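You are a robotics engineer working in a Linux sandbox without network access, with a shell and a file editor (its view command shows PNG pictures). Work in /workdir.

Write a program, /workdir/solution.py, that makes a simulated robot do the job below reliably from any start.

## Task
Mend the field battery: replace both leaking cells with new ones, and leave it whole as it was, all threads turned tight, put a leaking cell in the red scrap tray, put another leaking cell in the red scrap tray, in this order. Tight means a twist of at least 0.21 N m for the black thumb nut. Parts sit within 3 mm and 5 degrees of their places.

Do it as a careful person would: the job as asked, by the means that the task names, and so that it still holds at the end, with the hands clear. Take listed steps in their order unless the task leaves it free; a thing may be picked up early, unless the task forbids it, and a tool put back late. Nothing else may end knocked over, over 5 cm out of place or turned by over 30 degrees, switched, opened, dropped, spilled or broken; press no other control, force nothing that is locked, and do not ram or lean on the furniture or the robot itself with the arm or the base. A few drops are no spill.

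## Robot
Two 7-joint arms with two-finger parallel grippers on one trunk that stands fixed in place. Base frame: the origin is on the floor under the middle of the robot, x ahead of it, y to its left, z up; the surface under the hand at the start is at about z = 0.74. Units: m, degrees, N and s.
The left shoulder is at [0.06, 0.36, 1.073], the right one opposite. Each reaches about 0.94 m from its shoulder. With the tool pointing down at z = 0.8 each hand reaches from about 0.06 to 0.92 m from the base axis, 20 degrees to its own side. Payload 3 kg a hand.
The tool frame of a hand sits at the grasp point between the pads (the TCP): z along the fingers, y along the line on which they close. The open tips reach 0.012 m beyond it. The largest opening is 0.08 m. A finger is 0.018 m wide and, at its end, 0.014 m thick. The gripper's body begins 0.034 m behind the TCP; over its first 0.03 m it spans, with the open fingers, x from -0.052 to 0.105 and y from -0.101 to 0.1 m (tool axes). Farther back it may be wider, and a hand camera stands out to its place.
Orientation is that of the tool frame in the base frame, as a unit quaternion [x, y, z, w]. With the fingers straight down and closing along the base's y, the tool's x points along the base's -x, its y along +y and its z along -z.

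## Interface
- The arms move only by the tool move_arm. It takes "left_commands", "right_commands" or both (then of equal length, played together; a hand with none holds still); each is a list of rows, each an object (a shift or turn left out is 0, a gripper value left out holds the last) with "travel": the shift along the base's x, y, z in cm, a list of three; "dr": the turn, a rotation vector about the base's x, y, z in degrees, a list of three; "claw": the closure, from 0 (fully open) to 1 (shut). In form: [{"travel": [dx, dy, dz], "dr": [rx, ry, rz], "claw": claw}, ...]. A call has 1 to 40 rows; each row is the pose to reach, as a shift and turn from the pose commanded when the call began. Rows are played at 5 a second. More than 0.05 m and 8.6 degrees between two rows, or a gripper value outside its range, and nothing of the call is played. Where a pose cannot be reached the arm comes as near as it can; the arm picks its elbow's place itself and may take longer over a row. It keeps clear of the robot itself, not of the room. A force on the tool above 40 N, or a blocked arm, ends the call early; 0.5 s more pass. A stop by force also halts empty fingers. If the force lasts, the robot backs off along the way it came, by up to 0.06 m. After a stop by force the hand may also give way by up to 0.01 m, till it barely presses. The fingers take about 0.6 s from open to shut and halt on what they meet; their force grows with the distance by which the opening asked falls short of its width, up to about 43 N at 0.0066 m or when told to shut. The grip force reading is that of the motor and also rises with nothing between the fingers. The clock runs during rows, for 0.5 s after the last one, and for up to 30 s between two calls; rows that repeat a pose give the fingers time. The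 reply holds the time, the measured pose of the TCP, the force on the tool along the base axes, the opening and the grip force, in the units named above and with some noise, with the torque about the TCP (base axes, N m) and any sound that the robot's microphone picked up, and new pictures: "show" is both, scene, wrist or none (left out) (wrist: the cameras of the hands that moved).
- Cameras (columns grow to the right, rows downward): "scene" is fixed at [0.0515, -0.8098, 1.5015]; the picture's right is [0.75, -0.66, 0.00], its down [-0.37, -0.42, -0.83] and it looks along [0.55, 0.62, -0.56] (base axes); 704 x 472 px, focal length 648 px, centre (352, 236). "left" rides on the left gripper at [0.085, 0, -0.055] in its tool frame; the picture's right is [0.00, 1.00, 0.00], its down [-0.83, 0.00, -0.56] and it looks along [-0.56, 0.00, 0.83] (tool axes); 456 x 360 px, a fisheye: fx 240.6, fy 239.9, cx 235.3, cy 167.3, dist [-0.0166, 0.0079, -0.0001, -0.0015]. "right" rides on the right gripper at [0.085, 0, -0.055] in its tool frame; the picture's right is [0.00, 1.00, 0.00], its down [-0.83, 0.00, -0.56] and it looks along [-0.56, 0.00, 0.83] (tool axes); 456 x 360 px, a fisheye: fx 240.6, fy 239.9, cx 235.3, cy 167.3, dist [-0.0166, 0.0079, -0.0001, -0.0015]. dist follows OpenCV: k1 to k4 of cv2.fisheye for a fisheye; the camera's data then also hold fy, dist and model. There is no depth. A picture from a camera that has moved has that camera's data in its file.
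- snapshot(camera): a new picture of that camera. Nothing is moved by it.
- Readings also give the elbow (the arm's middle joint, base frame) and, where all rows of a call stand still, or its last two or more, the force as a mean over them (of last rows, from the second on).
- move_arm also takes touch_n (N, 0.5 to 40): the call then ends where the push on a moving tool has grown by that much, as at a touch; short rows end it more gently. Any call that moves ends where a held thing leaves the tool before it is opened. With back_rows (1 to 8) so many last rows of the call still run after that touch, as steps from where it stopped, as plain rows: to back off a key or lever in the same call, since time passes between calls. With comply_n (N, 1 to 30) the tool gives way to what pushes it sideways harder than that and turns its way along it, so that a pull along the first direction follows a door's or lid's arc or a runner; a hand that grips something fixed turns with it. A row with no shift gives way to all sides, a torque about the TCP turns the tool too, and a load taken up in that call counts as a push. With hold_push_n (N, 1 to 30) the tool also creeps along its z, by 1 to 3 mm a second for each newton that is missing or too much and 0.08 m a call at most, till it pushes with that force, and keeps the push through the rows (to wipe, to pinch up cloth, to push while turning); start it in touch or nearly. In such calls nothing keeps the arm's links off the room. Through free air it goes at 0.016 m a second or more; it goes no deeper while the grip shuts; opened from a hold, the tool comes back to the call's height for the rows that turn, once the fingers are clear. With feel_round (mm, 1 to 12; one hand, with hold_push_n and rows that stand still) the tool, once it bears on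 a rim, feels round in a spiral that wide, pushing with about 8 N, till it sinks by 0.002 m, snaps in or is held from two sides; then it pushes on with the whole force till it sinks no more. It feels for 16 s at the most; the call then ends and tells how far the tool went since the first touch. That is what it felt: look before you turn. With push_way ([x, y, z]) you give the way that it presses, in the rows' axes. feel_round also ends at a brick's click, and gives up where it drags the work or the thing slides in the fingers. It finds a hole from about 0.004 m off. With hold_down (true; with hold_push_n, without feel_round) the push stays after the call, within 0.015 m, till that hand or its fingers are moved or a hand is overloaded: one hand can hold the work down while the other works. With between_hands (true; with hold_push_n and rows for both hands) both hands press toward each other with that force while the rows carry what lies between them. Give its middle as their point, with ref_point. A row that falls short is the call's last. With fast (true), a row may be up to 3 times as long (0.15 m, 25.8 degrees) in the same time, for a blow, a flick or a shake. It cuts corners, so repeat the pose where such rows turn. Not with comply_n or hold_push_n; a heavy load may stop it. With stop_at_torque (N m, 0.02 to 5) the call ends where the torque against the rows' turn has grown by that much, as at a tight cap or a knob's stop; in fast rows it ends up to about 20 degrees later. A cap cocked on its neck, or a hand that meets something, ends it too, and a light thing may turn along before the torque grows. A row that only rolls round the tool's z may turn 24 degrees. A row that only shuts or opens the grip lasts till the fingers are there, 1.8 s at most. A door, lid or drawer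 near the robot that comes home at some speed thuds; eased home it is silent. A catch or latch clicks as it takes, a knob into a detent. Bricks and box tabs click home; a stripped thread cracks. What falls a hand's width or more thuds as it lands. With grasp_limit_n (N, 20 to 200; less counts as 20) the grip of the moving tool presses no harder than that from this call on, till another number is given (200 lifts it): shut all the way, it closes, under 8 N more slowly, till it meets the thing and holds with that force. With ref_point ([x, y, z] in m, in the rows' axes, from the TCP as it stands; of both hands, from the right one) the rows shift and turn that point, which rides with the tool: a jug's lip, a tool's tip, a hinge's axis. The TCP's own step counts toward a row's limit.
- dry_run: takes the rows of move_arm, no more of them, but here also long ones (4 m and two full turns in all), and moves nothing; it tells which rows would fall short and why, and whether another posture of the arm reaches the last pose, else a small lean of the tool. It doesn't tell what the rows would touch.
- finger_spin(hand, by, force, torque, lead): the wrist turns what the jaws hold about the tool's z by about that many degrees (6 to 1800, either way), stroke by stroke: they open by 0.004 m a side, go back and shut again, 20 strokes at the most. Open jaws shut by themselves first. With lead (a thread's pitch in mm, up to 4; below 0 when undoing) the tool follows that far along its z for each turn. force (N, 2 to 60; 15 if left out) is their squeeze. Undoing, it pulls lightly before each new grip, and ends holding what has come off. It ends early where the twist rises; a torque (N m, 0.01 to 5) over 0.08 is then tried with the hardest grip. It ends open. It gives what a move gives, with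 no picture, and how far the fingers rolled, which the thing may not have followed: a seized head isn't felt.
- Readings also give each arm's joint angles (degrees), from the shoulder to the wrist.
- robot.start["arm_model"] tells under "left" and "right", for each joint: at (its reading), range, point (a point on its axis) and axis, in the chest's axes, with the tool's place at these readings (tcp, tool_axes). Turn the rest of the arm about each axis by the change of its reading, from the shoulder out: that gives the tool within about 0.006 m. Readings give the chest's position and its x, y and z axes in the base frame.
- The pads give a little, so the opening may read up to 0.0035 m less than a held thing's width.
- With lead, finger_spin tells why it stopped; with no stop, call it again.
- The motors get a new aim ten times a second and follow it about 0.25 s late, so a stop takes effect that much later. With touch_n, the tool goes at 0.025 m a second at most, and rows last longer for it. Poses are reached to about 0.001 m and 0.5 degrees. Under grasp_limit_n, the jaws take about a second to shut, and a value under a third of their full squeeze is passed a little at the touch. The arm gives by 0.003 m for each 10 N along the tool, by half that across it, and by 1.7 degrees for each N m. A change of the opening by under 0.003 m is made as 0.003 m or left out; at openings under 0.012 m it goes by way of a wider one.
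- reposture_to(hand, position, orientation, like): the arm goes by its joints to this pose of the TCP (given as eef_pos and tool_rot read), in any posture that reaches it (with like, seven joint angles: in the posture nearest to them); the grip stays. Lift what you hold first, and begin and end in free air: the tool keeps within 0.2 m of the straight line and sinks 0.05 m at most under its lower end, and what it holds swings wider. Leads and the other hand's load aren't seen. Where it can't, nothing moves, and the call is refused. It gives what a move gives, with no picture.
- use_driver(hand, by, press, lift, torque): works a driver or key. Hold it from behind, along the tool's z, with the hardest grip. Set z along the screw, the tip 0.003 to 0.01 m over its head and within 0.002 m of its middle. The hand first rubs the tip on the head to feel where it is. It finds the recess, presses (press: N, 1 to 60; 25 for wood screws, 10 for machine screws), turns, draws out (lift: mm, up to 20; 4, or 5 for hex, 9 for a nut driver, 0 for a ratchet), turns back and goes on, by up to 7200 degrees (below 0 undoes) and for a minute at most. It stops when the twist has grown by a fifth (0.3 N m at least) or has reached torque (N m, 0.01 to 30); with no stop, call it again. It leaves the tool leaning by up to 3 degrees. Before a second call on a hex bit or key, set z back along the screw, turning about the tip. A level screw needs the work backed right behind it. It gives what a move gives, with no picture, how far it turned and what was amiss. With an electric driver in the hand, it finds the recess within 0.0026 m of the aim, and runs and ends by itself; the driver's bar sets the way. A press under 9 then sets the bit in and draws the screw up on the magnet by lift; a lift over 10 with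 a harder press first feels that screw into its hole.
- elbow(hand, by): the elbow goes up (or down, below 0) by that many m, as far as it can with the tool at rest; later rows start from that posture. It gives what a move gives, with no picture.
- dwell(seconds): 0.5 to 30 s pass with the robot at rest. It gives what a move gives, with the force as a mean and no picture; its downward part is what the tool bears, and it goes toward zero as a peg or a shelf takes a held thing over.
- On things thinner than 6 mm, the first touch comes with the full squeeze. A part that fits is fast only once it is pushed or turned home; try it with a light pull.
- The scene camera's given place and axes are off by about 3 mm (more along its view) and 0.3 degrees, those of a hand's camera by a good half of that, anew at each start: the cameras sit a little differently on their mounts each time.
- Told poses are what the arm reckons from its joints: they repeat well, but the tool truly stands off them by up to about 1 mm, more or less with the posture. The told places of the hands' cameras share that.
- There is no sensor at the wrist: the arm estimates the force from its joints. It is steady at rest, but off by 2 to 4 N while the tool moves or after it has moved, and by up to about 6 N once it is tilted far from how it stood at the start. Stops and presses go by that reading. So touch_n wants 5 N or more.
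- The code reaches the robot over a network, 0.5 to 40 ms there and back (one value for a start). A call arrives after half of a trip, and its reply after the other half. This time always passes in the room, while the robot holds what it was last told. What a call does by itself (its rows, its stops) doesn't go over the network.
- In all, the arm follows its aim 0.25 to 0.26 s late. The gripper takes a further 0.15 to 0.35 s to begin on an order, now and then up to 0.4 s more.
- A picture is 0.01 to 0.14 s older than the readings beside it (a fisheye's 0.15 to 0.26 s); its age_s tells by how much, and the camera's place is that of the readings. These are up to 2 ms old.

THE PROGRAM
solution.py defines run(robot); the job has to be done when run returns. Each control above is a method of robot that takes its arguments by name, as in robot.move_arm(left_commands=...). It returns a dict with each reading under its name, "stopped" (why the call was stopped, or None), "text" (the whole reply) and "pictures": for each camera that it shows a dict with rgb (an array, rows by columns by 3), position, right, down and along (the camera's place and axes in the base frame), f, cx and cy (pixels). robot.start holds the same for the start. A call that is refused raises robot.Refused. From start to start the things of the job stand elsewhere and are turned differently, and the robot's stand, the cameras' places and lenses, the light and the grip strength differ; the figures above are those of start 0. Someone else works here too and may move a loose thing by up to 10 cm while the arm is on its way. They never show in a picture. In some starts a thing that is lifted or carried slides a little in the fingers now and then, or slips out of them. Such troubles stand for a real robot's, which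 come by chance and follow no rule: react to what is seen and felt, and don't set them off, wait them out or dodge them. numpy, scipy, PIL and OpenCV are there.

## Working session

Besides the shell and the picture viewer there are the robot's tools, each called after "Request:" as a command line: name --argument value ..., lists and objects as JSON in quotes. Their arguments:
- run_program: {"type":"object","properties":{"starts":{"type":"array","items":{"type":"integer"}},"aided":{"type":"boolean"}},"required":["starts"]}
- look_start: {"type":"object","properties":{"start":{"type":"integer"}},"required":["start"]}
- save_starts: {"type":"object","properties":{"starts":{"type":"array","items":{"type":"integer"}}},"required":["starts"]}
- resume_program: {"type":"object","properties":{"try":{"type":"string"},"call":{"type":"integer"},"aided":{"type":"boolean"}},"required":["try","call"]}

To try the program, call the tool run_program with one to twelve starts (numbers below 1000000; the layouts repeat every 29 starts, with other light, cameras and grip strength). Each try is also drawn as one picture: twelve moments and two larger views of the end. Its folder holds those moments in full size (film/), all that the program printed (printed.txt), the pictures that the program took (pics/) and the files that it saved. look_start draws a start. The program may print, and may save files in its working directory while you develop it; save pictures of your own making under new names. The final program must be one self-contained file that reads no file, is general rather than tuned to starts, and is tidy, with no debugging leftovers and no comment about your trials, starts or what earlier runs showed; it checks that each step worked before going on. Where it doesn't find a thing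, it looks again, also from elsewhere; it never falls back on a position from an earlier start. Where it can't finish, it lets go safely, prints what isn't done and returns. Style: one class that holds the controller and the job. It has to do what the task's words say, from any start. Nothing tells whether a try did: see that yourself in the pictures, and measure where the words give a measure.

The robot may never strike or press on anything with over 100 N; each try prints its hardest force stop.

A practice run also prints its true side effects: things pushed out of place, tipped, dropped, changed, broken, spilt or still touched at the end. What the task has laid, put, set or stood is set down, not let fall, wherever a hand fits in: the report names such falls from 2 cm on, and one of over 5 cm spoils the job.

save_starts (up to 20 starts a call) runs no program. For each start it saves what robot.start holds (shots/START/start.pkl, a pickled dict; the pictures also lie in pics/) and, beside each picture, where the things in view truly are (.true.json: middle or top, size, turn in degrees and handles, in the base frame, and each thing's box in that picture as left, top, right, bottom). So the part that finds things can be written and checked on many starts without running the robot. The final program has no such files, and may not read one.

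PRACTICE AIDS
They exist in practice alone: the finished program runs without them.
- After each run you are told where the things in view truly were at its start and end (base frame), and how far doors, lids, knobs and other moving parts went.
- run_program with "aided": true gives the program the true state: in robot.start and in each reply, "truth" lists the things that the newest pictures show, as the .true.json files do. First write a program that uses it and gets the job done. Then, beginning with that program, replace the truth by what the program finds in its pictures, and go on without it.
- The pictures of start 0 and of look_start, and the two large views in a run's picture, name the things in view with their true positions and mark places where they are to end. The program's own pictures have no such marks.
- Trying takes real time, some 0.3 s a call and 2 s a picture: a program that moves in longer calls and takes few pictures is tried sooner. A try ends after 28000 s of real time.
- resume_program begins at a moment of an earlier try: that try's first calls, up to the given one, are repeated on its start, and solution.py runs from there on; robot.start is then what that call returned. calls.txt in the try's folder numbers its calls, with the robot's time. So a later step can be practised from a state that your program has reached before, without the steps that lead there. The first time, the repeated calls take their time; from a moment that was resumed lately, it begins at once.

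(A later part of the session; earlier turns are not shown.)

Request:
run_program --starts '[118,115,113,110,107,106]' --aided true

```text
start 118: the program ran to its end; ended at 1153 s after 755 calls; force stops 0; side effects: cells leaky1 was dropped, not set down; leaking cell was let fall 6 cm into its place; picture: runs/066_start118/film.png
truly, at the start (base frame, m): blue dry cell middle [0.635, 0.115, 0.778], turned -90.0 degrees; blue dry cell middle [0.635, 0.069, 0.778], turned -90.0 degrees; blue dry cell middle [0.701, -0.274, 0.77], turned -118.0 degrees; blue dry cell middle [0.589, -0.272, 0.776], turned -103.0 degrees; blue dry cell middle [0.635, -0.069, 0.778], turned -90.0 degrees; blue dry cell middle [0.635, -0.115, 0.778], turned -90.0 degrees; yellow cell link middle [0.635, 0.092, 0.819], turned -90.0 degrees; yellow cell link middle [0.635, 0.0, 0.819], turned -90.0 degrees; yellow cell link middle [0.635, -0.092, 0.819], turned -90.0 degrees; clamp bar middle [0.635, 0.0, 0.82], turned -90.0 degrees; black thumb nut middle [0.635, 0.16, 0.833], turned -90.0 degrees; black thumb nut middle [0.635, -0.16, 0.833], turned -90.0 degrees; leaking cell middle [0.635, 0.023, 0.778], turned -90.0 degrees; leaking cell middle [0.635, -0.023, 0.778], turned -90.0 degrees; cells scrap top [0.662, 0.292, 0.744], turned -126.0 degrees; spare cell block middle [0.582, -0.303, 0.755], turned -103.0 degrees
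truly, at the end (base frame, m): blue dry cell middle [0.636, 0.116, 0.778], turned -90.0 degrees; blue dry cell middle [0.635, 0.07, 0.778], turned -90.0 degrees; blue dry cell middle [0.701, -0.274, 0.77], turned -118.0 degrees; blue dry cell middle [0.636, -0.022, 0.778], turned -102.0 degrees; blue dry cell middle [0.635, -0.068, 0.778], turned -90.0 degrees; blue dry cell middle [0.635, -0.114, 0.778], turned -90.0 degrees; yellow cell link middle [0.636, 0.093, 0.819], turned -90.0 degrees; yellow cell link middle [0.449, 0.272, 0.758], turned -90.0 degrees; yellow cell link middle [0.635, -0.091, 0.819], turned -90.0 degrees; clamp bar middle [0.448, 0.0, 0.746], turned -90.0 degrees; black thumb nut middle [0.528, 0.161, 0.748], turned -100.0 degrees; black thumb nut middle [0.529, -0.127, 0.748], turned 124.0 degrees; leaking cell middle [0.679, 0.316, 0.774], turned 4.0 degrees; leaking cell middle [0.663, 0.261, 0.761], turned 56.0 degrees; cells scrap top [0.663, 0.292, 0.744], turned -126.0 degrees; spare cell block middle [0.582, -0.303, 0.755], turned -103.0 degrees
Trouble: the leaking cell slipped out of the fingers.
Trouble: the leaking cell slipped out of the fingers.
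Trouble: the new cell slipped out of the fingers.
Trouble: the new cell is not where it was.
Trouble: the new cell is not where it was.
Trouble: the new cell is not where it was.
Trouble: the new cell slipped out of the fingers.
Trouble: the leaking cell slipped out of the fingers.
A leaking cell has fallen into the tray and is left lying there.
The battery is mended, both cells are in the tray.
t 1152.7 cpu 137

start 115: the program ran to its end; ended at 909 s after 602 calls; force stops 0; side effects: leaking cell was let fall 5 cm into its place; picture: runs/066_start115/film.png
truly, at the start (base frame, m): blue dry cell middle [0.585, 0.115, 0.778], turned -90.0 degrees; blue dry cell middle [0.585, 0.069, 0.778], turned -90.0 degrees; blue dry cell middle [0.681, -0.099, 0.77], turned 31.0 degrees; blue dry cell middle [0.662, -0.266, 0.776], turned -107.0 degrees; blue dry cell middle [0.585, -0.069, 0.778], turned -90.0 degrees; blue dry cell middle [0.585, -0.115, 0.778], turned -90.0 degrees; yellow cell link middle [0.585, 0.092, 0.819], turned -90.0 degrees; yellow cell link middle [0.585, 0.0, 0.819], turned -90.0 degrees; yellow cell link middle [0.585, -0.092, 0.819], turned -90.0 degrees; clamp bar middle [0.585, 0.0, 0.82], turned -90.0 degrees; black thumb nut middle [0.585, 0.16, 0.833], turned -90.0 degrees; black thumb nut middle [0.585, -0.16, 0.833], turned -90.0 degrees; leaking cell middle [0.585, 0.023, 0.778], turned -90.0 degrees; leaking cell middle [0.585, -0.023, 0.778], turned -90.0 degrees; cells scrap top [0.52, 0.294, 0.744], turned -103.0 degrees; leaflet middle [0.832, -0.096, 0.873], turned -88.0 degrees
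truly, at the end (base frame, m): blue dry cell middle [0.585, 0.116, 0.778], turned -90.0 degrees; blue dry cell middle [0.585, 0.07, 0.778], turned -90.0 degrees; blue dry cell middle [0.681, -0.099, 0.77], turned 31.0 degrees; blue dry cell middle [0.585, -0.023, 0.778], turned -19.0 degrees; blue dry cell middle [0.585, -0.068, 0.778], turned -90.0 degrees; blue dry cell middle [0.584, -0.114, 0.778], turned -90.0 degrees; yellow cell link middle [0.585, 0.093, 0.819], turned -90.0 degrees; yellow cell link middle [0.401, -0.272, 0.758], turned -90.0 degrees; yellow cell link middle [0.585, -0.091, 0.819], turned -90.0 degrees; clamp bar middle [0.401, 0.0, 0.746], turned -90.0 degrees; black thumb nut middle [0.48, 0.096, 0.748], turned -102.0 degrees; black thumb nut middle [0.496, -0.192, 0.748], turned 119.0 degrees; leaking cell middle [0.526, 0.324, 0.774], turned -76.0 degrees; leaking cell middle [0.532, 0.265, 0.761], turned 77.0 degrees; cells scrap top [0.52, 0.294, 0.744], turned -103.0 degrees; red scrap tray middle [0.52, 0.294, 0.76], turned -103.0 degrees
Trouble: the leaking cell slipped out of the fingers.
Trouble: the leaking cell slipped out of the fingers.
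Trouble: the new cell slipped out of the fingers.
Trouble: the leaking cell slipped out of the fingers.
A leaking cell has fallen into the tray and is left lying there.
The battery is mended, both cells are in the tray.
t 908.9 cpu 96

start 113: the program ran to its end; ended at 1086 s after 851 calls; force stops 0; side effects: none; picture: runs/066_start113/film.png
truly, at the start (base frame, m): blue dry cell middle [0.685, 0.115, 0.778], turned -90.0 degrees; blue dry cell middle [0.685, 0.069, 0.778], turned -90.0 degrees; blue dry cell middle [0.81, -0.266, 0.77], turned 178.0 degrees; blue dry cell middle [0.676, -0.262, 0.776], turned -106.0 degrees; blue dry cell middle [0.685, -0.069, 0.778], turned -90.0 degrees; blue dry cell middle [0.685, -0.115, 0.778], turned -90.0 degrees; yellow cell link middle [0.685, 0.092, 0.819], turned -90.0 degrees; yellow cell link middle [0.685, 0.0, 0.819], turned -90.0 degrees; yellow cell link middle [0.685, -0.092, 0.819], turned -90.0 degrees; clamp bar middle [0.685, 0.0, 0.82], turned -90.0 degrees; black thumb nut middle [0.685, 0.16, 0.833], turned -90.0 degrees; black thumb nut middle [0.685, -0.16, 0.833], turned -90.0 degrees; leaking cell middle [0.685, 0.023, 0.778], turned -90.0 degrees; leaking cell middle [0.685, -0.023, 0.778], turned -90.0 degrees; cells scrap top [0.644, 0.278, 0.744], turned -62.0 degrees; red scrap tray middle [0.644, 0.278, 0.76], turned -62.0 degrees
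truly, at the end (base frame, m): blue dry cell middle [0.684, 0.115, 0.778], turned -90.0 degrees; blue dry cell middle [0.684, 0.069, 0.778], turned -90.0 degrees; blue dry cell middle [0.913, -0.136, 0.757], turned -144.0 degrees; blue dry cell middle [0.737, -0.298, 0.77], turned -155.0 degrees; blue dry cell middle [0.684, -0.069, 0.778], turned -90.0 degrees; blue dry cell middle [0.684, -0.115, 0.778], turned -90.0 degrees; yellow cell link middle [0.684, 0.092, 0.819], turned -90.0 degrees; yellow cell link middle [0.433, 0.256, 0.758], turned -90.0 degrees; yellow cell link middle [0.684, -0.092, 0.819], turned -90.0 degrees; clamp bar middle [0.481, 0.001, 0.746], turned -91.0 degrees; black thumb nut middle [0.561, 0.113, 0.748], turned -100.0 degrees; black thumb nut middle [0.591, -0.192, 0.748], turned 122.0 degrees; leaking cell middle [0.578, 0.539, 0.77], turned 165.0 degrees; leaking cell middle [0.532, 0.419, 0.77], turned -130.0 degrees; cells scrap top [0.644, 0.278, 0.744], turned -62.0 degrees; red scrap tray middle [0.644, 0.278, 0.76], turned -62.0 degrees
Trouble: the leaking cell slipped out of the fingers.
Trouble: the leaking cell slipped out of the fingers.
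Trouble: the new cell slipped out of the fingers.
Trouble: something is in the way to the new cell.
Trouble: the new cell is not where it was.
Trouble: the new cell slipped out of the fingers.
Trouble: the new cell is out of reach.
Trouble: the fingers missed the new cell.
Trouble: the new cell had to be moved clear first.
Trouble: the new cell is out of reach.
Trouble: the new cell is out of reach.
Trouble: the new cell is out of reach.
Trouble: the new cell is out of reach.
Trouble: the new cell is out of reach.
Giving up: the new cell could not be put in place.
Not done: mend the battery; put a leaking cell in the tray; put another leaking cell in the tray.
t 1085.5 cpu 140

start 110: the program ran to its end; ended at 874 s after 539 calls; force stops 0; side effects: leaking cell was let fall 5 cm into its place; picture: runs/066_start110/film.png
truly, at the start (base frame, m): blue dry cell middle [0.635, 0.165, 0.778], turned -90.0 degrees; blue dry cell middle [0.635, 0.119, 0.778], turned -90.0 degrees; blue dry cell middle [0.424, -0.24, 0.77], turned -52.0 degrees; blue dry cell middle [0.713, -0.212, 0.776], turned -120.0 degrees; blue dry cell middle [0.635, -0.019, 0.778], turned -90.0 degrees; blue dry cell middle [0.635, -0.065, 0.778], turned -90.0 degrees; yellow cell link middle [0.635, 0.142, 0.819], turned -90.0 degrees; yellow cell link middle [0.635, 0.05, 0.819], turned -90.0 degrees; yellow cell link middle [0.635, -0.042, 0.819], turned -90.0 degrees; clamp bar middle [0.635, 0.05, 0.82], turned -90.0 degrees; black thumb nut middle [0.635, 0.21, 0.833], turned -90.0 degrees; black thumb nut middle [0.635, -0.11, 0.833], turned -90.0 degrees; leaking cell middle [0.635, 0.073, 0.778], turned -90.0 degrees; leaking cell middle [0.635,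 0.027, 0.778], turned -90.0 degrees; cells scrap top [0.622, 0.373, 0.744], turned -118.0 degrees; cell holder middle [0.635, 0.05, 0.789], turned -90.0 degrees
truly, at the end (base frame, m): blue dry cell middle [0.635, 0.165, 0.778], turned -90.0 degrees; blue dry cell middle [0.634, 0.119, 0.778], turned -90.0 degrees; blue dry cell middle [0.424, -0.24, 0.77], turned -52.0 degrees; blue dry cell middle [0.634, 0.027, 0.778], turned 147.0 degrees; blue dry cell middle [0.634, -0.019, 0.778], turned -90.0 degrees; blue dry cell middle [0.633, -0.065, 0.778], turned -90.0 degrees; yellow cell link middle [0.635, 0.142, 0.819], turned -91.0 degrees; yellow cell link middle [0.417, 0.321, 0.758], turned -91.0 degrees; yellow cell link middle [0.633, -0.042, 0.819], turned -90.0 degrees; clamp bar middle [0.449, 0.048, 0.746], turned -91.0 degrees; black thumb nut middle [0.529, 0.192, 0.748], turned 79.0 degrees; black thumb nut middle [0.544, -0.144, 0.748], turned 116.0 degrees; leaking cell middle [0.651, 0.389, 0.761], turned -119.0 degrees; leaking cell middle [0.611, 0.35, 0.774], turned -1.0 degrees; cells scrap top [0.623, 0.373, 0.744], turned -118.0 degrees; red scrap tray middle [0.623, 0.373, 0.76], turned -118.0 degrees
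Trouble: the leaking cell slipped out of the fingers.
Trouble: the leaking cell slipped out of the fingers.
Trouble: the new cell slipped out of the fingers.
Trouble: the leaking cell slipped out of the fingers.
A leaking cell has fallen into the tray and is left lying there.
The battery is mended, both cells are in the tray.
t 873.5 cpu 89

start 107: the program ran to its end; ended at 966 s after 626 calls; force stops 0; side effects: cells leaky1 was dropped, not set down; leaking cell was let fall 6 cm into its place; picture: runs/066_start107/film.png
truly, at the start (base frame, m): blue dry cell middle [0.585, 0.165, 0.778], turned -90.0 degrees; blue dry cell middle [0.585, 0.119, 0.778], turned -90.0 degrees; blue dry cell middle [0.627, -0.229, 0.77], turned 12.0 degrees; blue dry cell middle [0.489, -0.145, 0.776], turned -88.0 degrees; blue dry cell middle [0.585, -0.019, 0.778], turned -90.0 degrees; blue dry cell middle [0.585, -0.065, 0.778], turned -90.0 degrees; yellow cell link middle [0.585, 0.142, 0.819], turned -90.0 degrees; yellow cell link middle [0.585, 0.05, 0.819], turned -90.0 degrees; yellow cell link middle [0.585, -0.042, 0.819], turned -90.0 degrees; clamp bar middle [0.585, 0.05, 0.82], turned -90.0 degrees; black thumb nut middle [0.585, 0.21, 0.833], turned -90.0 degrees; black thumb nut middle [0.585, -0.11, 0.833], turned -90.0 degrees; leaking cell middle [0.585, 0.073, 0.778], turned -90.0 degrees; leaking cell middle [0.585, 0.027, 0.778], turned -90.0 degrees; cells scrap top [0.457, 0.35, 0.744], turned -92.0 degrees; spare cell block middle [0.49, -0.176, 0.755], turned -88.0 degrees
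truly, at the end (base frame, m): blue dry cell middle [0.588, 0.164, 0.778], turned -88.0 degrees; blue dry cell middle [0.59, 0.118, 0.778], turned -88.0 degrees; blue dry cell middle [0.627, -0.229, 0.77], turned 12.0 degrees; blue dry cell middle [0.594, 0.027, 0.778], turned 172.0 degrees; blue dry cell middle [0.596, -0.02, 0.778], turned -88.0 degrees; blue dry cell middle [0.598, -0.066, 0.778], turned -89.0 degrees; yellow cell link middle [0.589, 0.141, 0.819], turned -87.0 degrees; yellow cell link middle [0.738, 0.208, 0.758], turned -89.0 degrees; yellow cell link middle [0.597, -0.042, 0.819], turned -86.0 degrees; clamp bar middle [0.399, 0.064, 0.746], turned -90.0 degrees; black thumb nut middle [0.479, 0.159, 0.748], turned -100.0 degrees; black thumb nut middle [0.48, 0.0, 0.748], turned 121.0 degrees; leaking cell middle [0.457, 0.379, 0.774], turned -142.0 degrees; leaking cell middle [0.474, 0.323, 0.761], turned -93.0 degrees; red scrap tray middle [0.458, 0.35, 0.76], turned -92.0 degrees; spare cell block middle [0.511, -0.174, 0.755], turned -108.0 degrees
Trouble: the leaking cell slipped out of the fingers.
Trouble: the leaking cell slipped out of the fingers.
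Trouble: the new cell slipped out of the fingers.
Trouble: the new cell is not where it was.
Trouble: the leaking cell slipped out of the fingers.
Trouble: the leaking cell is not where it was.
A leaking cell has fallen into the tray and is left lying there.
The battery is mended, both cells are in the tray.
t 965.8 cpu 110

start 106: the program ran to its end; ended at 1091 s after 758 calls; force stops 0; side effects: cells bar on the floor; picture: runs/066_start106/film.png
truly, at the start (base frame, m): blue dry cell middle [0.585, 0.065, 0.778], turned -90.0 degrees; blue dry cell middle [0.585, 0.019, 0.778], turned -90.0 degrees; blue dry cell middle [0.625, -0.298, 0.77], turned 98.0 degrees; blue dry cell middle [0.477, -0.309, 0.776], turned -72.0 degrees; blue dry cell middle [0.585, -0.119, 0.778], turned -90.0 degrees; blue dry cell middle [0.585, -0.165, 0.778], turned -90.0 degrees; yellow cell link middle [0.585, 0.042, 0.819], turned -90.0 degrees; yellow cell link middle [0.585, -0.05, 0.819], turned -90.0 degrees; yellow cell link middle [0.585, -0.142, 0.819], turned -90.0 degrees; clamp bar middle [0.585, -0.05, 0.82], turned -90.0 degrees; black thumb nut middle [0.585, 0.11, 0.833], turned -90.0 degrees; black thumb nut middle [0.585, -0.21, 0.833], turned -90.0 degrees; leaking cell middle [0.585, -0.027, 0.778], turned -90.0 degrees; leaking cell middle [0.585, -0.073, 0.778], turned -90.0 degrees; cells scrap top [0.55, 0.237, 0.744], turned -106.0 degrees; red scrap tray middle [0.55, 0.237, 0.76], turned -106.0 degrees
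truly, at the end (base frame, m): blue dry cell middle [0.585, 0.067, 0.778], turned -90.0 degrees; blue dry cell middle [0.584, 0.021, 0.778], turned -90.0 degrees; blue dry cell middle [0.625, -0.298, 0.77], turned 98.0 degrees; blue dry cell middle [0.696, -0.731, 0.756], turned 29.0 degrees; blue dry cell middle [0.584, -0.117, 0.778], turned -90.0 degrees; blue dry cell middle [0.584, -0.163, 0.778], turned -90.0 degrees; yellow cell link middle [0.585, 0.044, 0.819], turned -90.0 degrees; yellow cell link middle [0.255, 0.412, 0.758], turned 117.0 degrees; yellow cell link middle [0.584, -0.14, 0.819], turned -90.0 degrees; black thumb nut middle [0.48, 0.048, 0.748], turned -100.0 degrees; black thumb nut middle [0.48, -0.16, 0.748], turned 120.0 degrees; leaking cell middle [0.498, 0.493, 0.77], turned -73.0 degrees; leaking cell middle [0.429, 0.371, 0.77], turned -44.0 degrees; cells scrap top [0.55, 0.237, 0.744], turned -106.0 degrees; spare cell block middle [0.609, -0.437, 0.755], turned -106.0 degrees; cell holder middle [0.584, -0.048, 0.789], turned -90.0 degrees
Trouble: the leaking cell slipped out of the fingers.
Trouble: the leaking cell slipped out of the fingers.
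Trouble: the new cell slipped out of the fingers.
Trouble: the new cell slipped out of the fingers.
Trouble: the fingers missed the new cell.
Trouble: the new cell is not where it was.
Trouble: the new cell is not where it was.
Trouble: the new cell is nowhere to be seen.
Trouble: the new cell is nowhere to be seen.
Trouble: the new cell is nowhere to be seen.
Trouble: the new cell is nowhere to be seen.
Trouble: the new cell is nowhere to be seen.
Giving up: the new cell could not be put in place.
Not done: mend the battery; put a leaking cell in the tray; put another leaking cell in the tray.
t 1090.7 cpu 154
```

```bash
cd /workdir && cp solution_058.py solution.py; for d in runs/066_*; do echo == $d; grep -E "DROP|RELEASE|!!|Traceback|search leaking|grasp \[.*\] \[[-0-9.]+, -?[1-9]" $d/log.txt | grep -v "pitch -\?0 " | cut -c1-130; done
```

```text
== runs/066_start106
220 DROP leaking cell
248 search leaking cell True 0.83 PERCHED [0.4321, 0.3364, 0.7544] up -0.01 err [-0.9, 0.4, -2.6] tilt 90 5.3s
250   grasp [-0.0, 14.0, 2.0] [90.0, 40.0, 0.0] w0.0328 o0.057 gap 0.025 easy False merit 0.043 0.7s
268 RELEASE leaking cell pitch -48 err [2.1, -1.7, -0.5] tilt 3
287 DROP leaking cell
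315 search leaking cell True 0.73 PERCHED [0.4884, 0.4497, 0.7551] up 0.04 err [-0.6, 0.7, -1.9] tilt 90 5.5s
317   grasp [0.0, 0.0, 2.0] [-95.0, 30.0, 0.0] w0.0328 o0.057 gap 0.005 easy False merit 0.016 0.6s
335 RELEASE leaking cell pitch -41 err [-0.8, -5.7, -3.5] tilt 19
338 search leaking cell False 0.47 [0.4957, 0.4785, 0.7705] up 1.00 err [-2.3, -14.5, 0.5] tilt 0 0.2s
356 DROP new cell
404   grasp [0.0, 0.0, 2.0] [222.0, -20.0, 0.0] w0.0328 o0.045 gap 0.004 easy False merit -0.007 0.9s
419 !! park: the new cell slipped out of the fingers
446   grasp [-12.0, 7.0, 2.0] [-31.0, -25.0, 0.0] w0.0328 o0.057 gap 0.012 easy False merit -0.058 0.9s
454 !! take: the fingers missed the new cell
507   grasp [-14.0, -0.0, 2.0] [0.0, -30.0, 0.0] w0.0328 o0.057 gap 0.051 easy False merit 0.033 0.5s
514 !! take: the new cell is not where it was
543   grasp [-14.0, 0.0, 2.0] [179.0, 35.0, 0.0] w0.0328 o0.057 gap 0.051 easy False merit 0.029 0.5s
561 RELEASE new cell pitch -47 err [-0.5, 0.3, 2.0] tilt 171
567   grasp [-14.0, -0.0, 2.0] [1.0, -30.0, 0.0] w0.0328 o0.057 gap 0.032 easy False merit 0.036 0.7s
570 !! take: the new cell is not where it was
610 !! recover: the new cell is nowhere to be seen
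646 !! recover: the new cell is nowhere to be seen
682 !! recover: the new cell is nowhere to be seen
718 !! recover: the new cell is nowhere to be seen
754 !! recover: the new cell is nowhere to be seen
== runs/066_start107
218 DROP leaking cell
246 search leaking cell True 0.58 [0.4955, 0.4771, 0.7565] up 0.00 err [-0.5, -0.9, -0.5] tilt 90 2.2s
248   grasp [0.0, 14.0, 2.0] [-90.0, -30.0, 0.0] w0.0328 o0.057 gap 0.041 easy False merit 0.048 0.5s
251 search leaking cell False 0.86 [0.496, 0.4792, 0.7565] up 0.00 err [0.0, 1.2, -0.5] tilt 90 0.3s
254 search leaking cell False 0.77 [0.4959, 0.4789, 0.7565] up 0.00 err [-0.1, 0.9, -0.5] tilt 90 0.3s
266 RELEASE leaking cell pitch 55 err [0.5, 1.3, -1.5] tilt 5
285 DROP leaking cell
313 search leaking cell True 0.76 [0.6076, 0.3062, 0.7565] up 0.00 err [0.6, 0.2, -0.5] tilt 90 2.5s
318 search leaking cell False 0.79 [0.6078, 0.3054, 0.7565] up 0.00 err [0.8, -0.6, -0.5] tilt 90 0.2s
321 search leaking cell False 0.72 [0.6078, 0.3061, 0.7565] up 0.00 err [0.8, 0.1, -0.5] tilt 90 0.3s
336 search leaking cell False 0.82 [0.6424, 0.3695, 0.7565] up 0.00 err [1.4, 0.5, -0.5] tilt 90 0.3s
338   grasp [10.0, -10.0, 2.0] [-45.0, 40.0, 0.0] w0.0328 o0.057 gap 0.020 easy False merit 0.046 1.1s
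342 search leaking cell False 0.80 [0.6407, 0.3695, 0.7565] up 0.00 err [-0.3, 0.5, -0.5] tilt 90 0.2s
345 search leaking cell False 0.74 [0.6413, 0.3697, 0.7565] up 0.00 err [0.3, 0.7, -0.5] tilt 90 0.2s
357 RELEASE leaking cell pitch -47 err [-0.1, 0.6, -0.5] tilt 3
378 DROP new cell
408   grasp [14.0, 1.0, 2.0] [4.0, 25.0, 0.0] w0.0328 o0.057 gap 0.003 easy False merit 0.007 0.9s
426 RELEASE new cell pitch -47 err [0.2, 1.3, 1.0] tilt 162
429 !! park: the new cell is not where it was
456   grasp [0.0, 0.0, 22.0] [-15.0, -5.0, 0.0] w0.0328 o0.057 gap 0.004 easy True merit 0.057 0.4s
480 RELEASE new cell pitch -4 err [0.1, 1.6, -0.7] tilt 178
504 DROP leaking cell
506 !! scrap: the leaking cell slipped out of the fingers
532 search leaking cell True 0.64 [0.5095, -0.1741, 0.7565] up -0.00 err [35.5, -497.1, -4.5] tilt 90 5.0s
534   grasp [0.0, 0.0, 2.0] [-109.0, 15.0, 0.0] w0.0605 o0.080 gap 0.010 easy False merit -0.047 1.1s
537 search leaking cell False 0.45 [0.5125, -0.1732, 0.7565] up -0.00 err [38.5, -496.2, -4.5] tilt 90 0.2s
540 search leaking cell False 0.18 [0.5125, -0.1732, 0.7565] up -0.00 err [38.5, -496.2, -4.5] tilt 90 0.2s
540 !! take: the leaking cell is not where it was
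567 search leaking cell False 0.31 [0.5125, -0.1732, 0.7565] up 0.00 err [38.5, -496.2, -4.5] tilt 90 5.6s
586 search leaking cell False 0.32 [0.5125, -0.1732, 0.7565] up -0.00 err [38.5, -496.2, -4.5] tilt 90 5.6s
600 search leaking cell True 0.57 [0.4751, 0.3232, 0.7565] up -0.00 err [1.1, 0.2, -4.5] tilt 90 0.7s
== runs/066_start110
218 DROP leaking cell
246 search leaking cell True 0.57 [0.5195, 0.4543, 0.7565] up -0.00 err [0.5, -1.7, -0.5] tilt 90 2.2s
248   grasp [-10.0, 10.0, 2.0] [-45.0, -30.0, 0.0] w0.0328 o0.057 gap 0.040 easy False merit 0.049 0.7s
251 search leaking cell False 0.72 [0.5189, 0.455, 0.7565] up -0.00 err [-0.1, -1.0, -0.5] tilt 90 0.2s
254 search leaking cell False 0.62 [0.5199, 0.4538, 0.7565] up -0.00 err [0.9, -2.2, -0.5] tilt 90 0.3s
266 RELEASE leaking cell pitch 55 err [-0.6, -0.4, -1.5] tilt 6
285 DROP leaking cell
313 search leaking cell True 0.72 [0.7358, 0.2728, 0.7565] up 0.00 err [-0.2, -1.2, -0.5] tilt 90 2.7s
315   grasp [0.0, 14.0, 2.0] [89.0, -25.0, 0.0] w0.0328 o0.057 gap 0.003 easy False merit 0.011 1.1s
318 search leaking cell False 0.69 [0.7352, 0.2741, 0.7565] up 0.00 err [-0.8, 0.1, -0.5] tilt 90 0.2s
321 search leaking cell False 0.51 [0.7353, 0.274, 0.7565] up 0.00 err [-0.7, -0.0, -0.5] tilt 90 0.3s
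332 RELEASE leaking cell pitch 50 err [-0.2, 0.3, -2.5] tilt 15
335 search leaking cell True 0.76 [0.5524, 0.5919, 0.7705] up -1.00 err [0.4, -0.1, 0.5] tilt 0 0.4s
353 DROP new cell
383   grasp [0.0, -14.0, 2.0] [-89.0, -25.0, 0.0] w0.0328 o0.057 gap 0.003 easy False merit 0.000 0.9s
400 RELEASE new cell pitch 49 err [0.2, -0.3, 1.0] tilt 164
457 search leaking cell True 0.65 [0.5514, 0.5918, 0.7705] up 1.00 err [-0.6, -0.2, 0.5] tilt 0 0.2s
461 search leaking cell False 0.69 [0.551, 0.5916, 0.7705] up 1.00 err [-1.0, -0.4, 0.5] tilt 0 0.2s
464 search leaking cell False 0.73 [0.5509, 0.5914, 0.7705] up 1.00 err [-1.1, -0.6, 0.5] tilt 0 0.2s
477 DROP leaking cell
479 !! scrap: the leaking cell slipped out of the fingers
505 search leaking cell False 0.03 [0.6227, 0.4044, 0.8238] up 0.79 err [-28.3, 15.4, 62.8] tilt 90 5.3s
524 search leaking cell False 0.06 [0.6227, 0.4044, 0.8238] up 0.79 err [-28.3, 15.4, 62.8] tilt 90 5.7s
537 search leaking cell True 0.57 [0.6519, 0.3873, 0.7565] up 0.00 err [0.9, -1.7, -4.5] tilt 90 0.8s
== runs/066_start113
220 DROP leaking cell
248 search leaking cell True 0.61 [0.5445, 0.38, 0.7565] up 0.00 err [-0.5, -2.0, -0.5] tilt 90 2.2s
250   grasp [-0.0, 14.0, 2.0] [-88.0, -30.0, 0.0] w0.0328 o0.057 gap 0.030 easy False merit 0.048 0.7s
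253 search leaking cell False 0.82 [0.5448, 0.3811, 0.7565] up 0.00 err [-0.2, -0.9, -0.5] tilt 90 0.2s
256 search leaking cell False 0.63 [0.5453, 0.381, 0.7565] up 0.00 err [0.3, -1.0, -0.5] tilt 90 0.3s
271 RELEASE leaking cell pitch 55 err [-0.1, -0.3, -1.5] tilt 6
290 DROP leaking cell
318 search leaking cell True 0.76 [0.5918, 0.4974, 0.7565] up -0.00 err [-0.2, -0.6, -0.5] tilt 90 2.1s
320   grasp [0.0, 14.0, 2.0] [90.0, -30.0, 0.0] w0.0328 o0.057 gap 0.009 easy False merit 0.021 0.6s
323 search leaking cell False 0.74 [0.5918, 0.498, 0.7565] up -0.00 err [-0.2, -0.0, -0.5] tilt 90 0.4s
326 search leaking cell True 0.39 [0.5699, 0.61, 0.7565] up -0.00 err [-2.1, 31.0, -0.5] tilt 90 0.6s
328   grasp [5.0, -13.0, 2.0] [-70.0, 35.0, 0.0] w0.0328 o0.057 gap 0.027 easy False merit 0.044 0.3s
331 search leaking cell True 0.80 [0.5713, 0.5791, 0.7565] up 0.00 err [-0.7, 0.1, -0.5] tilt 90 0.2s
332   grasp [3.0, -14.0, 2.0] [-78.0, 30.0, 0.0] w0.0328 o0.057 gap 0.028 easy False merit 0.044 0.4s
335 search leaking cell False 0.63 [0.5714, 0.5787, 0.7565] up 0.00 err [-0.6, -0.3, -0.5] tilt 90 0.2s
338 search leaking cell False 0.60 [0.5723, 0.5786, 0.7565] up 0.00 err [0.3, -0.4, -0.5] tilt 90 0.4s
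350 RELEASE leaking cell pitch -48 err [0.1, -0.6, -2.5] tilt 12
353 search leaking cell False 0.59 [0.5772, 0.528, 0.7705] up 1.00 err [-0.8, -11.0, 0.5] tilt 0 0.3s
370 DROP new cell
400   grasp [8.0, 11.0, 6.0] [54.0, 25.0, 0.0] w0.0328 o0.057 gap 0.002 easy False merit -0.003 0.8s
407 !! take: something is in the way to the new cell
435   grasp [8.0, 11.0, 6.0] [53.0, 25.0, 0.0] w0.0328 o0.057 gap 0.002 easy False merit -0.023 0.8s
453 RELEASE new cell pitch -48 err [0.3, 0.3, 1.0] tilt 163
456 !! park: the new cell is not where it was
489   grasp [0.0, 0.0, 22.0] [60.0, -40.0, 0.0] w0.0328 o0.057 gap 0.012 easy False merit -0.060 2.3s
500 !! take: the new cell slipped out of the fingers
532   grasp [0.0, 0.0, 6.0] [36.0, -30.0, 0.0] w0.0605 o0.080 gap -0.006 easy False merit -0.243 1.0s
551 !! take: the new cell is out of reach
597   grasp [0.0, 0.0, 2.0] [216.0, 35.0, 0.0] w0.0605 o0.072 gap -0.002 easy False merit -0.164 1.0s
605 !! take: the fingers missed the new cell
657   grasp [0.0, 0.0, 6.0] [215.0, 40.0, 0.0] w0.0605 o0.080 gap -0.009 easy False merit -0.326 1.0s
676 !! take: the new cell had to be moved clear first
711 !! take: the new cell is out of reach
745 !! take: the new cell is out of reach
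779 !! take: the new cell is out of reach
813 !! take: the new cell is out of reach
847 !! take: the new cell is out of reach
== runs/066_start115
218 DROP leaking cell
246 search leaking cell True 0.58 [0.3969, 0.3225, 0.7565] up 0.00 err [0.9, -0.5, -0.5] tilt 90 2.6s
248   grasp [-10.0, 10.0, 2.0] [-46.0, -30.0, 0.0] w0.0328 o0.057 gap 0.028 easy False merit 0.049 0.8s
251 search leaking cell False 0.88 [0.3955, 0.3236, 0.7565] up 0.00 err [-0.5, 0.6, -0.5] tilt 90 0.2s
254 search leaking cell True 0.43 [0.3572, 0.303, 0.7565] up 0.00 err [6.2, 5.0, 0.5] tilt 90 0.3s
256   grasp [9.0, -11.0, 2.0] [-49.0, 30.0, 0.0] w0.0328 o0.057 gap 0.003 easy False merit 0.022 0.7s
259 search leaking cell True 0.51 [0.3523, 0.2979, 0.7565] up 0.00 err [1.3, -0.1, 0.5] tilt 90 0.2s
267 search leaking cell False 0.76 [0.3509, 0.2984, 0.7565] up 0.00 err [-0.1, 0.4, 0.5] tilt 90 0.2s
270 search leaking cell False 0.78 [0.3516, 0.2978, 0.7565] up 0.00 err [0.6, -0.2, 0.5] tilt 90 0.3s
293 search leaking cell False 0.72 [0.3834, 0.4005, 0.7565] up 0.00 err [0.4, 0.5, 0.5] tilt 90 0.3s
295   grasp [-10.0, 10.0, 2.0] [-45.0, -30.0, 0.0] w0.0328 o0.057 gap 0.076 easy False merit 0.050 0.5s
299 search leaking cell False 0.81 [0.3826, 0.4007, 0.7565] up 0.00 err [-0.4, 0.7, 0.5] tilt 90 0.2s
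302 search leaking cell True 0.87 [0.3856, 0.3974, 0.7565] up 0.00 err [2.6, -2.6, 0.5] tilt 90 0.3s
304   grasp [10.0, -10.0, 2.0] [-45.0, 30.0, 0.0] w0.0328 o0.057 gap 0.009 easy False merit 0.028 0.6s
307 search leaking cell False 0.47 [0.3842, 0.3991, 0.7565] up 0.00 err [1.2, -0.9, 0.5] tilt 90 0.3s
308   grasp [-10.0, 10.0, 2.0] [-45.0, -30.0, 0.0] w0.0328 o0.057 gap 0.075 easy False merit 0.050 0.7s
311 search leaking cell False 0.82 [0.3825, 0.4006, 0.7565] up 0.00 err [-0.5, 0.6, 0.5] tilt 90 0.2s
314 search leaking cell False 0.57 [0.3828, 0.4004, 0.7565] up 0.00 err [-0.2, 0.4, 0.5] tilt 90 0.3s
326 RELEASE leaking cell pitch 55 err [-0.4, -0.1, -1.5] tilt 5
345 DROP leaking cell
373 search leaking cell True 0.74 [0.3679, 0.2592, 0.7565] up 0.00 err [0.9, 0.2, -0.5] tilt 90 2.4s
375   grasp [-0.0, -14.0, 2.0] [-90.0, 30.0, 0.0] w0.0328 o0.057 gap 0.013 easy False merit 0.030 1.0s
378 search leaking cell False 0.59 [0.3678, 0.2591, 0.7565] up -0.00 err [0.8, 0.1, -0.5] tilt 90 0.2s
381 search leaking cell False 0.64 [0.3672, 0.2588, 0.7565] up -0.00 err [0.2, -0.2, -0.5] tilt 90 0.2s
395 RELEASE leaking cell pitch -48 err [-0.0, -0.2, -2.5] tilt 12
398 search leaking cell False 0.55 [0.4642, 0.4804, 0.7705] up 1.00 err [-1.8, -12.6, 0.5] tilt 0 0.3s
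415 DROP new cell
445   grasp [10.0, 10.0, 2.0] [46.0, 25.0, 0.0] w0.0328 o0.057 gap 0.024 easy False merit 0.026 0.7s
463 RELEASE new cell pitch -48 err [0.3, 0.5, 1.0] tilt 163
516 DROP leaking cell
518 !! scrap: the leaking cell slipped out of the fingers
544 search leaking cell False 0.03 [0.5007, 0.2723, 0.824] up 0.79 err [-31.3, 7.3, 63.0] tilt 90 5.5s
563 search leaking cell False 0.03 [0.5007, 0.2723, 0.824] up 0.79 err [-31.3, 7.3, 63.0] tilt 90 6.1s
576 search leaking cell True 0.59 [0.5338, 0.2645, 0.7565] up -0.00 err [1.8, -0.5, -4.5] tilt 90 0.7s
580 search leaking cell False 0.78 [0.4662, 0.4934, 0.7705] up 1.00 err [0.2, 0.4, 0.5] tilt 0 0.2s
583 search leaking cell False 0.83 [0.4664, 0.4934, 0.7705] up 1.00 err [0.4, 0.4, 0.5] tilt 0 0.2s
== runs/066_start118
218 DROP leaking cell
246 search leaking cell True 0.57 [0.5442, 0.3809, 0.7565] up 0.00 err [1.2, -1.1, -0.5] tilt 90 2.2s
248   grasp [-0.0, 14.0, 2.0] [-90.0, -30.0, 0.0] w0.0328 o0.057 gap 0.028 easy False merit 0.048 0.8s
251 search leaking cell False 0.85 [0.5438, 0.3826, 0.7565] up 0.00 err [0.8, 0.6, -0.5] tilt 90 0.2s
254 search leaking cell False 0.61 [0.5436, 0.3825, 0.7565] up 0.00 err [0.6, 0.5, -0.5] tilt 90 0.3s
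267 RELEASE leaking cell pitch 55 err [0.1, -0.3, -1.5] tilt 5
286 DROP leaking cell
314 search leaking cell True 0.70 [0.5449, 0.4981, 0.7565] up -0.00 err [0.9, 0.1, -0.5] tilt 90 5.2s
316   grasp [0.0, 0.0, 6.0] [-90.0, 30.0, 0.0] w0.0328 o0.057 gap 0.002 easy False merit 0.004 0.6s
319 search leaking cell False 0.70 [0.5439, 0.4984, 0.7565] up -0.00 err [-0.1, 0.4, -0.5] tilt 90 0.2s
322 search leaking cell True 0.84 [0.6196, 0.4927, 0.7565] up 0.00 err [0.6, -1.3, -0.5] tilt 90 0.2s
324   grasp [5.0, -13.0, 2.0] [-71.0, 35.0, 0.0] w0.0328 o0.057 gap 0.002 easy False merit 0.025 0.4s
327 search leaking cell False 0.83 [0.6188, 0.4939, 0.7565] up 0.00 err [-0.2, -0.1, -0.5] tilt 90 0.2s
330 search leaking cell False 0.53 [0.6193, 0.4935, 0.7565] up 0.00 err [0.3, -0.5, -0.5] tilt 90 0.2s
342 RELEASE leaking cell pitch -47 err [0.8, -0.1, -1.5] tilt 7
362 DROP new cell
410   grasp [0.0, 0.0, 2.0] [230.0, -25.0, 0.0] w0.0328 o0.057 gap 0.004 easy False merit -0.000 0.9s
416 !! take: the new cell is not where it was
462   grasp [0.0, 0.0, 2.0] [229.0, -25.0, 0.0] w0.0328 o0.057 gap 0.003 easy False merit -0.022 0.9s
468 !! take: the new cell is not where it was
514   grasp [0.0, 0.0, 2.0] [229.0, -25.0, 0.0] w0.0328 o0.057 gap 0.004 easy False merit -0.040 0.8s
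520 !! take: the new cell is not where it was
589   grasp [-10.0, 10.0, 2.0] [135.0, 45.0, 0.0] w0.0328 o0.057 gap 0.022 easy False merit 0.043 0.8s
608 RELEASE new cell pitch -45 err [0.5, -0.2, 2.0] tilt 180
623 !! take: the new cell slipped out of the fingers
700 DROP leaking cell
702 !! scrap: the leaking cell slipped out of the fingers
728 search leaking cell True 0.77 PERCHED [0.6656, 0.2573, 0.7662] up 0.04 err [2.6, -3.7, 5.2] tilt 90 4.9s
```

```bash
cd /workdir; cmp solution.py solution_058.py && echo plain058
awk '$1>=352 && $1<=456' runs/066_start106/log.txt | grep -v -E "look #|fit (holder|tray|nut)" | cut -c1-175 | grep -v "^[0-9]* *move .*F\[-\?[01]\.., -\?[012]\.., -\?[012]\..\] T[-0-9.]* w0.0[78]" | head -70
```

```text
plain058
352   move r t588.0 4r [0.0, 0.0, 8.51]   -> [0.4769, -0.3094, 0.9109] [105.2, -0.4, -0.3] F[1.0, -1.0, -2.7] T-0.04 w0.033 j7 -97.9 
354   move r t588.9 2r [0.0, 0.0, 0.21]   -> [0.4771, -0.3092, 0.9123] [105.2, -0.4, -0.3] F[-0.4, -0.6, -3.5] T-0.13 w0.033 j7 -97.8 
355   move r t591.5 10r [-7.71, -1.09, 0.07]   -> [0.4002, -0.3192, 0.9132] [44.7, 37.9, -0.1] F[-1.7, 0.3, -1.1] T0.02 w0.033 j7 -17.6 
356   move r t592.8 4r [-0.02, -0.09, -10.73]   -> [0.399, -0.3205, 0.8059] [45.2, 37.7, 0.1] F[-0.2, 0.4, -0.4] T-0.16 w0.033 j7 -11.5 
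356 DROP new cell
357   move r t594.3 3r []   -> [0.399, -0.3205, 0.806] [45.2, 37.7, 0.1] F[0.5, 0.3, 0.4] T-0.15 w0.048 j7 -11.5 
358   move r t595.6 1r [] 1.0  -> [0.399, -0.3206, 0.8059] [45.2, 37.7, 0.1] F[0.6, 0.4, 0.3] T-0.16 w0.0 j7 -11.5 
358 recover new cell  [right] t595.6
359   move r t597.0 1r [] 0.39  -> [0.399, -0.3206, 0.8059] [45.2, 37.7, 0.1] F[0.6, 0.5, 0.3] T-0.15 w0.0484 j7 -11.5 
360   move r t598.1 3r [0.0, 0.0, 6.95]   -> [0.3998, -0.3198, 0.8757] [45.2, 37.7, 0.1] F[-0.4, 1.3, 0.4] T-0.12 w0.0484 j7 -15.8 
383   move l t628.3 5r [13.99, 4.0, -5.99]   -> [0.6406, 0.2599, 1.0201] [-0.3, 0.2, -0.0] F[-2.1, 0.4, -0.5] T-0.16 w0.0796 j7 15.3 
384   fit link 0.75 at [0.3505, 0.2194, 0.7465] h90.2 up 1.0 moved [-1.4, -1.3, 0.0] err [-1.5, -2.6, -0.0] tilt 0
384   fit bar 0.81 at [0.3986, -0.0476, 0.746] h90.1 up 1.0 moved [-0.5, 2.1, 0.0] err [-1.4, 0.4, 0.0] tilt 0
384   fit new cell 0.69 at [0.6263, -0.2967, 0.7691] h0.0 up 1.0 moved [1.6, 1.0, -3.0] err [1.3, 1.3, -0.9] tilt 0
384   fit leaking cell 0.89 at [0.4273, 0.3688, 0.7705] h143.6 up 1.0 moved [-0.8, -2.7, 0.0] err [-1.7, -2.2, 0.5] tilt 0
384   fit leaking cell 0.65 at [0.496, 0.4891, 0.7705] h49.5 up 1.0 moved [0.3, 10.5, 0.0] err [-2.0, -3.9, 0.5] tilt 0
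384 seated new cell False err [-23.5, -18.9, 32.8] tilt 90
384 search new cell False 0.01 [0.3895, -0.3299, 0.7888] up -0.79 err [-23.5, -18.9, 32.8] tilt 90 4.7s
385   move l t635.6 1r [] 0.0  -> [0.6405, 0.2599, 1.0202] [-0.3, 0.1, -0.0] F[-2.1, 0.3, -0.4] T-0.16 w0.0796 j7 15.3 
403 search new cell True 0.54 [0.4132, -0.3109, 0.7565] up -0.00 err [0.2, 0.1, 0.5] tilt 90 4.8s
403 take new cell  [right] t658.1
404   grasp [0.0, 0.0, 2.0] [222.0, -20.0, 0.0] w0.0328 o0.045 gap 0.004 easy False merit -0.007 0.9s
406   move r t671.6 1r [] 0.43999999999999995  -> [0.4131, -0.3114, 0.875] [-137.2, -20.0, -0.0] F[-0.2, -0.1, -0.7] T0.0 w0.045 j7 -199.5 
407   fit new cell 0.48 at [0.4134, -0.3108, 0.7565] h-46.5 up -0.0 moved [0.2, 0.1, 0.0] err [0.4, 0.2, 0.5] tilt 90
407   fit new cell 0.48 at [0.4134, -0.3109, 0.7565] h-46.4 up -0.0 moved [0.2, 5.0, 0.0] err [0.4, 0.1, 0.5] tilt 90
407   fit new cell 0.47 at [0.4133, -0.3107, 0.7565] h-46.6 up -0.0 moved [0.1, -4.8, 0.0] err [0.3, 0.3, 0.5] tilt 90
407   fit new cell 0.48 at [0.4133, -0.3108, 0.7565] h-46.6 up -0.0 moved [5.1, 0.1, 0.0] err [0.3, 0.2, 0.5] tilt 90
407   fit new cell 0.18 at [0.406, -0.3177, 0.7565] h-47.2 up -0.0 moved [-2.2, -1.8, 0.0] err [-7.0, -6.7, 0.5] tilt 90
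407   fit new cell 0.14 at [0.4079, -0.3053, 0.7565] h-46.4 up -0.0 moved [-0.3, 0.6, 0.0] err [-5.1, 5.7, 0.5] tilt 90
407   fit new cell 0.48 at [0.4134, -0.3109, 0.7565] h-46.4 up -0.0 moved [-4.8, 0.0, 0.0] err [0.4, 0.1, 0.5] tilt 90
407   fit new cell 0.12 at [0.4179, -0.3144, 0.7565] h-46.3 up -0.0 moved [-0.3, 1.5, 0.0] err [4.9, -3.4, 0.5] tilt 90
407   fit new cell 0.28 at [0.4173, -0.3069, 0.7565] h-46.8 up -0.0 moved [-0.9, -1.0, 0.0] err [4.3, 4.1, 0.5] tilt 90
407 search new cell False 0.48 [0.4134, -0.3108, 0.7565] up -0.00 err [0.4, 0.2, 0.5] tilt 90 0.3s
408   move r t673.2 2r [0.03, 0.06, 0.0]   -> [0.4139, -0.3105, 0.875] [-136.6, -20.0, -0.2] F[-2.0, -0.8, -0.9] T-0.05 w0.045 j7 -199.8 
409   move r t677.4 18r [-0.05, -0.03, -8.85]  {'touch_n': 8} -> [0.4131, -0.311, 0.7866] [-136.8, -20.0, 0.4] F[-0.5, 0.5, 0.4] T-0.05 w0.045 j7 -204.8 
410   fit new cell 0.32 at [0.4124, -0.311, 0.7565] h-46.8 up -0.0 moved [-1.0, -0.2, 0.0] err [-0.6, -0.0, 0.5] tilt 90
410   fit new cell 0.32 at [0.4124, -0.3111, 0.7565] h-46.7 up -0.0 moved [-1.0, 4.7, 0.0] err [-0.6, -0.1, 0.5] tilt 90
410   fit new cell 0.33 at [0.4124, -0.3109, 0.7565] h-46.8 up -0.0 moved [-1.0, -5.1, 0.0] err [-0.6, 0.1, 0.5] tilt 90
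410   fit new cell 0.33 at [0.4123, -0.311, 0.7565] h-46.9 up -0.0 moved [3.9, -0.2, 0.0] err [-0.7, -0.0, 0.5] tilt 90
410   fit new cell 0.33 at [0.4123, -0.3111, 0.7565] h-46.9 up -0.0 moved [3.9, 4.8, 0.0] err [-0.7, -0.1, 0.5] tilt 90
410   fit new cell 0.08 at [0.4079, -0.3056, 0.7565] h-47.1 up -0.0 moved [-0.4, 0.3, 0.0] err [-5.1, 5.4, 0.5] tilt 90
410   fit new cell 0.30 at [0.4128, -0.311, 0.7565] h-47.4 up -0.0 moved [-5.5, -0.2, 0.0] err [-0.2, -0.0, 0.5] tilt 90
410   fit new cell 0.11 at [0.4181, -0.3142, 0.7565] h-44.3 up -0.0 moved [-0.3, 1.6, 0.0] err [5.1, -3.2, 0.5] tilt 90
410   fit new cell 0.22 at [0.4142, -0.3093, 0.7565] h-47.5 up -0.0 moved [-4.2, -3.5, 0.0] err [1.2, 1.7, 0.5] tilt 90
410 search new cell False 0.28 [0.4124, -0.311, 0.7565] up -0.00 err [-0.6, -0.0, 0.5] tilt 90 0.3s
411   move r t680.3 6r [-0.07, -0.0, -2.81]  {'touch_n': 8} -> [0.4131, -0.3105, 0.7587] [-136.6, -20.0, -0.3] F[0.6, -0.9, 0.2] T-0.01 w0.045 j7 -202.3 
412   move r t681.5 1r [] 1.0 {'grasp_limit_n': 200} -> [0.4129, -0.3107, 0.7585] [-136.6, -20.0, -0.3] F[-0.1, -0.6, 0.3] T-0.03 w0.0321 j7 -202.4 
413   fit new cell 0.29 at [0.4124, -0.3111, 0.7568] h-46.7 up -0.0 moved [-0.0, 0.0, 0.3] err [-0.6, -0.1, 0.8] tilt 90
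414   move r t683.3 6r [0.0, 0.0, 2.8]  {'touch_n': 25} -> [0.4128, -0.3112, 0.7868] [-136.6, -20.0, -0.3] F[0.1, -0.4, -2.1] T-0.27 w0.0321 j7 -201.6 
415   move r t684.6 4r [0.0, 0.0, 9.96]   -> [0.4131, -0.3111, 0.886] [-136.6, -20.1, -0.2] F[-1.7, 0.1, -2.0] T-0.1 w0.0321 j7 -200.2 
415 park  new cell [right] t684.6
416   dry right hand would fall short: row 8, 9, 10, 11, 12, 13 (row 8: the arm can't take that pose from this posture; short by 0.003 m and 6.0 degrees; no cle
418   move r t685.6 2r [0.0, 0.0, 0.77]   -> [0.4121, -0.3113, 0.8937] [-136.6, -20.0, -0.2] F[-1.1, -1.0, -2.2] T-0.17 w0.0321 j7 -200.2 
419   move r t689.3 16r [-2.91, -2.37, 0.0]   -> [0.3854, -0.3333, 0.893] [140.4, 48.3, 0.2] F[-1.3, 0.9, -1.0] T-0.21 w0.0 j7 -33.1 ['heard: thud', 'stopped in row 15 (right 
419 !! park: the new cell slipped out of the fingers
419 recover new cell  [right] t689.3
420   move r t690.6 1r [] 0.39  -> [0.3854, -0.3335, 0.8932] [140.1, 48.3, -0.1] F[-1.2, 0.8, -1.2] T-0.25 w0.0491 j7 -33.1 
444   fit link 0.73 at [0.3507, 0.2197, 0.7465] h90.0 up 1.0 moved [0.2, 0.3, 0.0] err [-1.3, -2.3, -0.0] tilt 0
444   fit bar 0.81 at [0.3982, -0.0478, 0.746] h90.1 up 1.0 moved [-0.4, -0.2, 0.0] err [-1.8, 0.2, 0.0] tilt 0
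444   fit new cell 0.66 at [0.6258, -0.2976, 0.7696] h0.0 up 1.0 moved [-0.5, -0.9, 0.5] err [0.8, 0.4, -0.4] tilt 0
444   fit leaking cell 0.89 at [0.4276, 0.3688, 0.7705] h143.6 up 1.0 moved [0.3, 0.0, 0.0] err [-1.4, -2.2, 0.5] tilt 0
444   fit leaking cell 0.80 at [0.4965, 0.4919, 0.7705] h49.5 up 1.0 moved [0.5, 2.8, 0.0] err [-1.5, -1.1, 0.5] tilt 0
444 seated new cell False err [-34.6, 15.9, 134.8] tilt 90
444 search new cell True 0.61 [0.4211, -0.3493, 0.7565] up 0.00 err [0.1, 0.7, -0.5] tilt 90 5.0s
445 take new cell  [right] t725.9
446   grasp [-12.0, 7.0, 2.0] [-31.0, -25.0, 0.0] w0.0328 o0.057 gap 0.012 easy False merit -0.058 0.9s
448   move r t730.4 1r [] 0.2899999999999999  -> [0.4084, -0.3418, 0.8756] [-31.2, -25.1, 0.0] F[-0.7, -1.1, -2.2] T-0.17 w0.057 j7 112.4 
449   fit new cell 0.47 at [0.4213, -0.349, 0.7565] h-120.4 up 0.0 moved [0.3, 0.3, 0.0] err [0.3, 1.0, -0.5] tilt 90
449   fit new cell 0.47 at [0.4213, -0.3491, 0.7565] h-120.4 up 0.0 moved [0.3, 5.2, 0.0] err [0.3, 0.9, -0.5] tilt 90
449   fit new cell 0.47 at [0.4214, -0.349, 0.7565] h-120.4 up 0.0 moved [0.3, -4.7, 0.0] err [0.4, 1.0, -0.5] tilt 90
```

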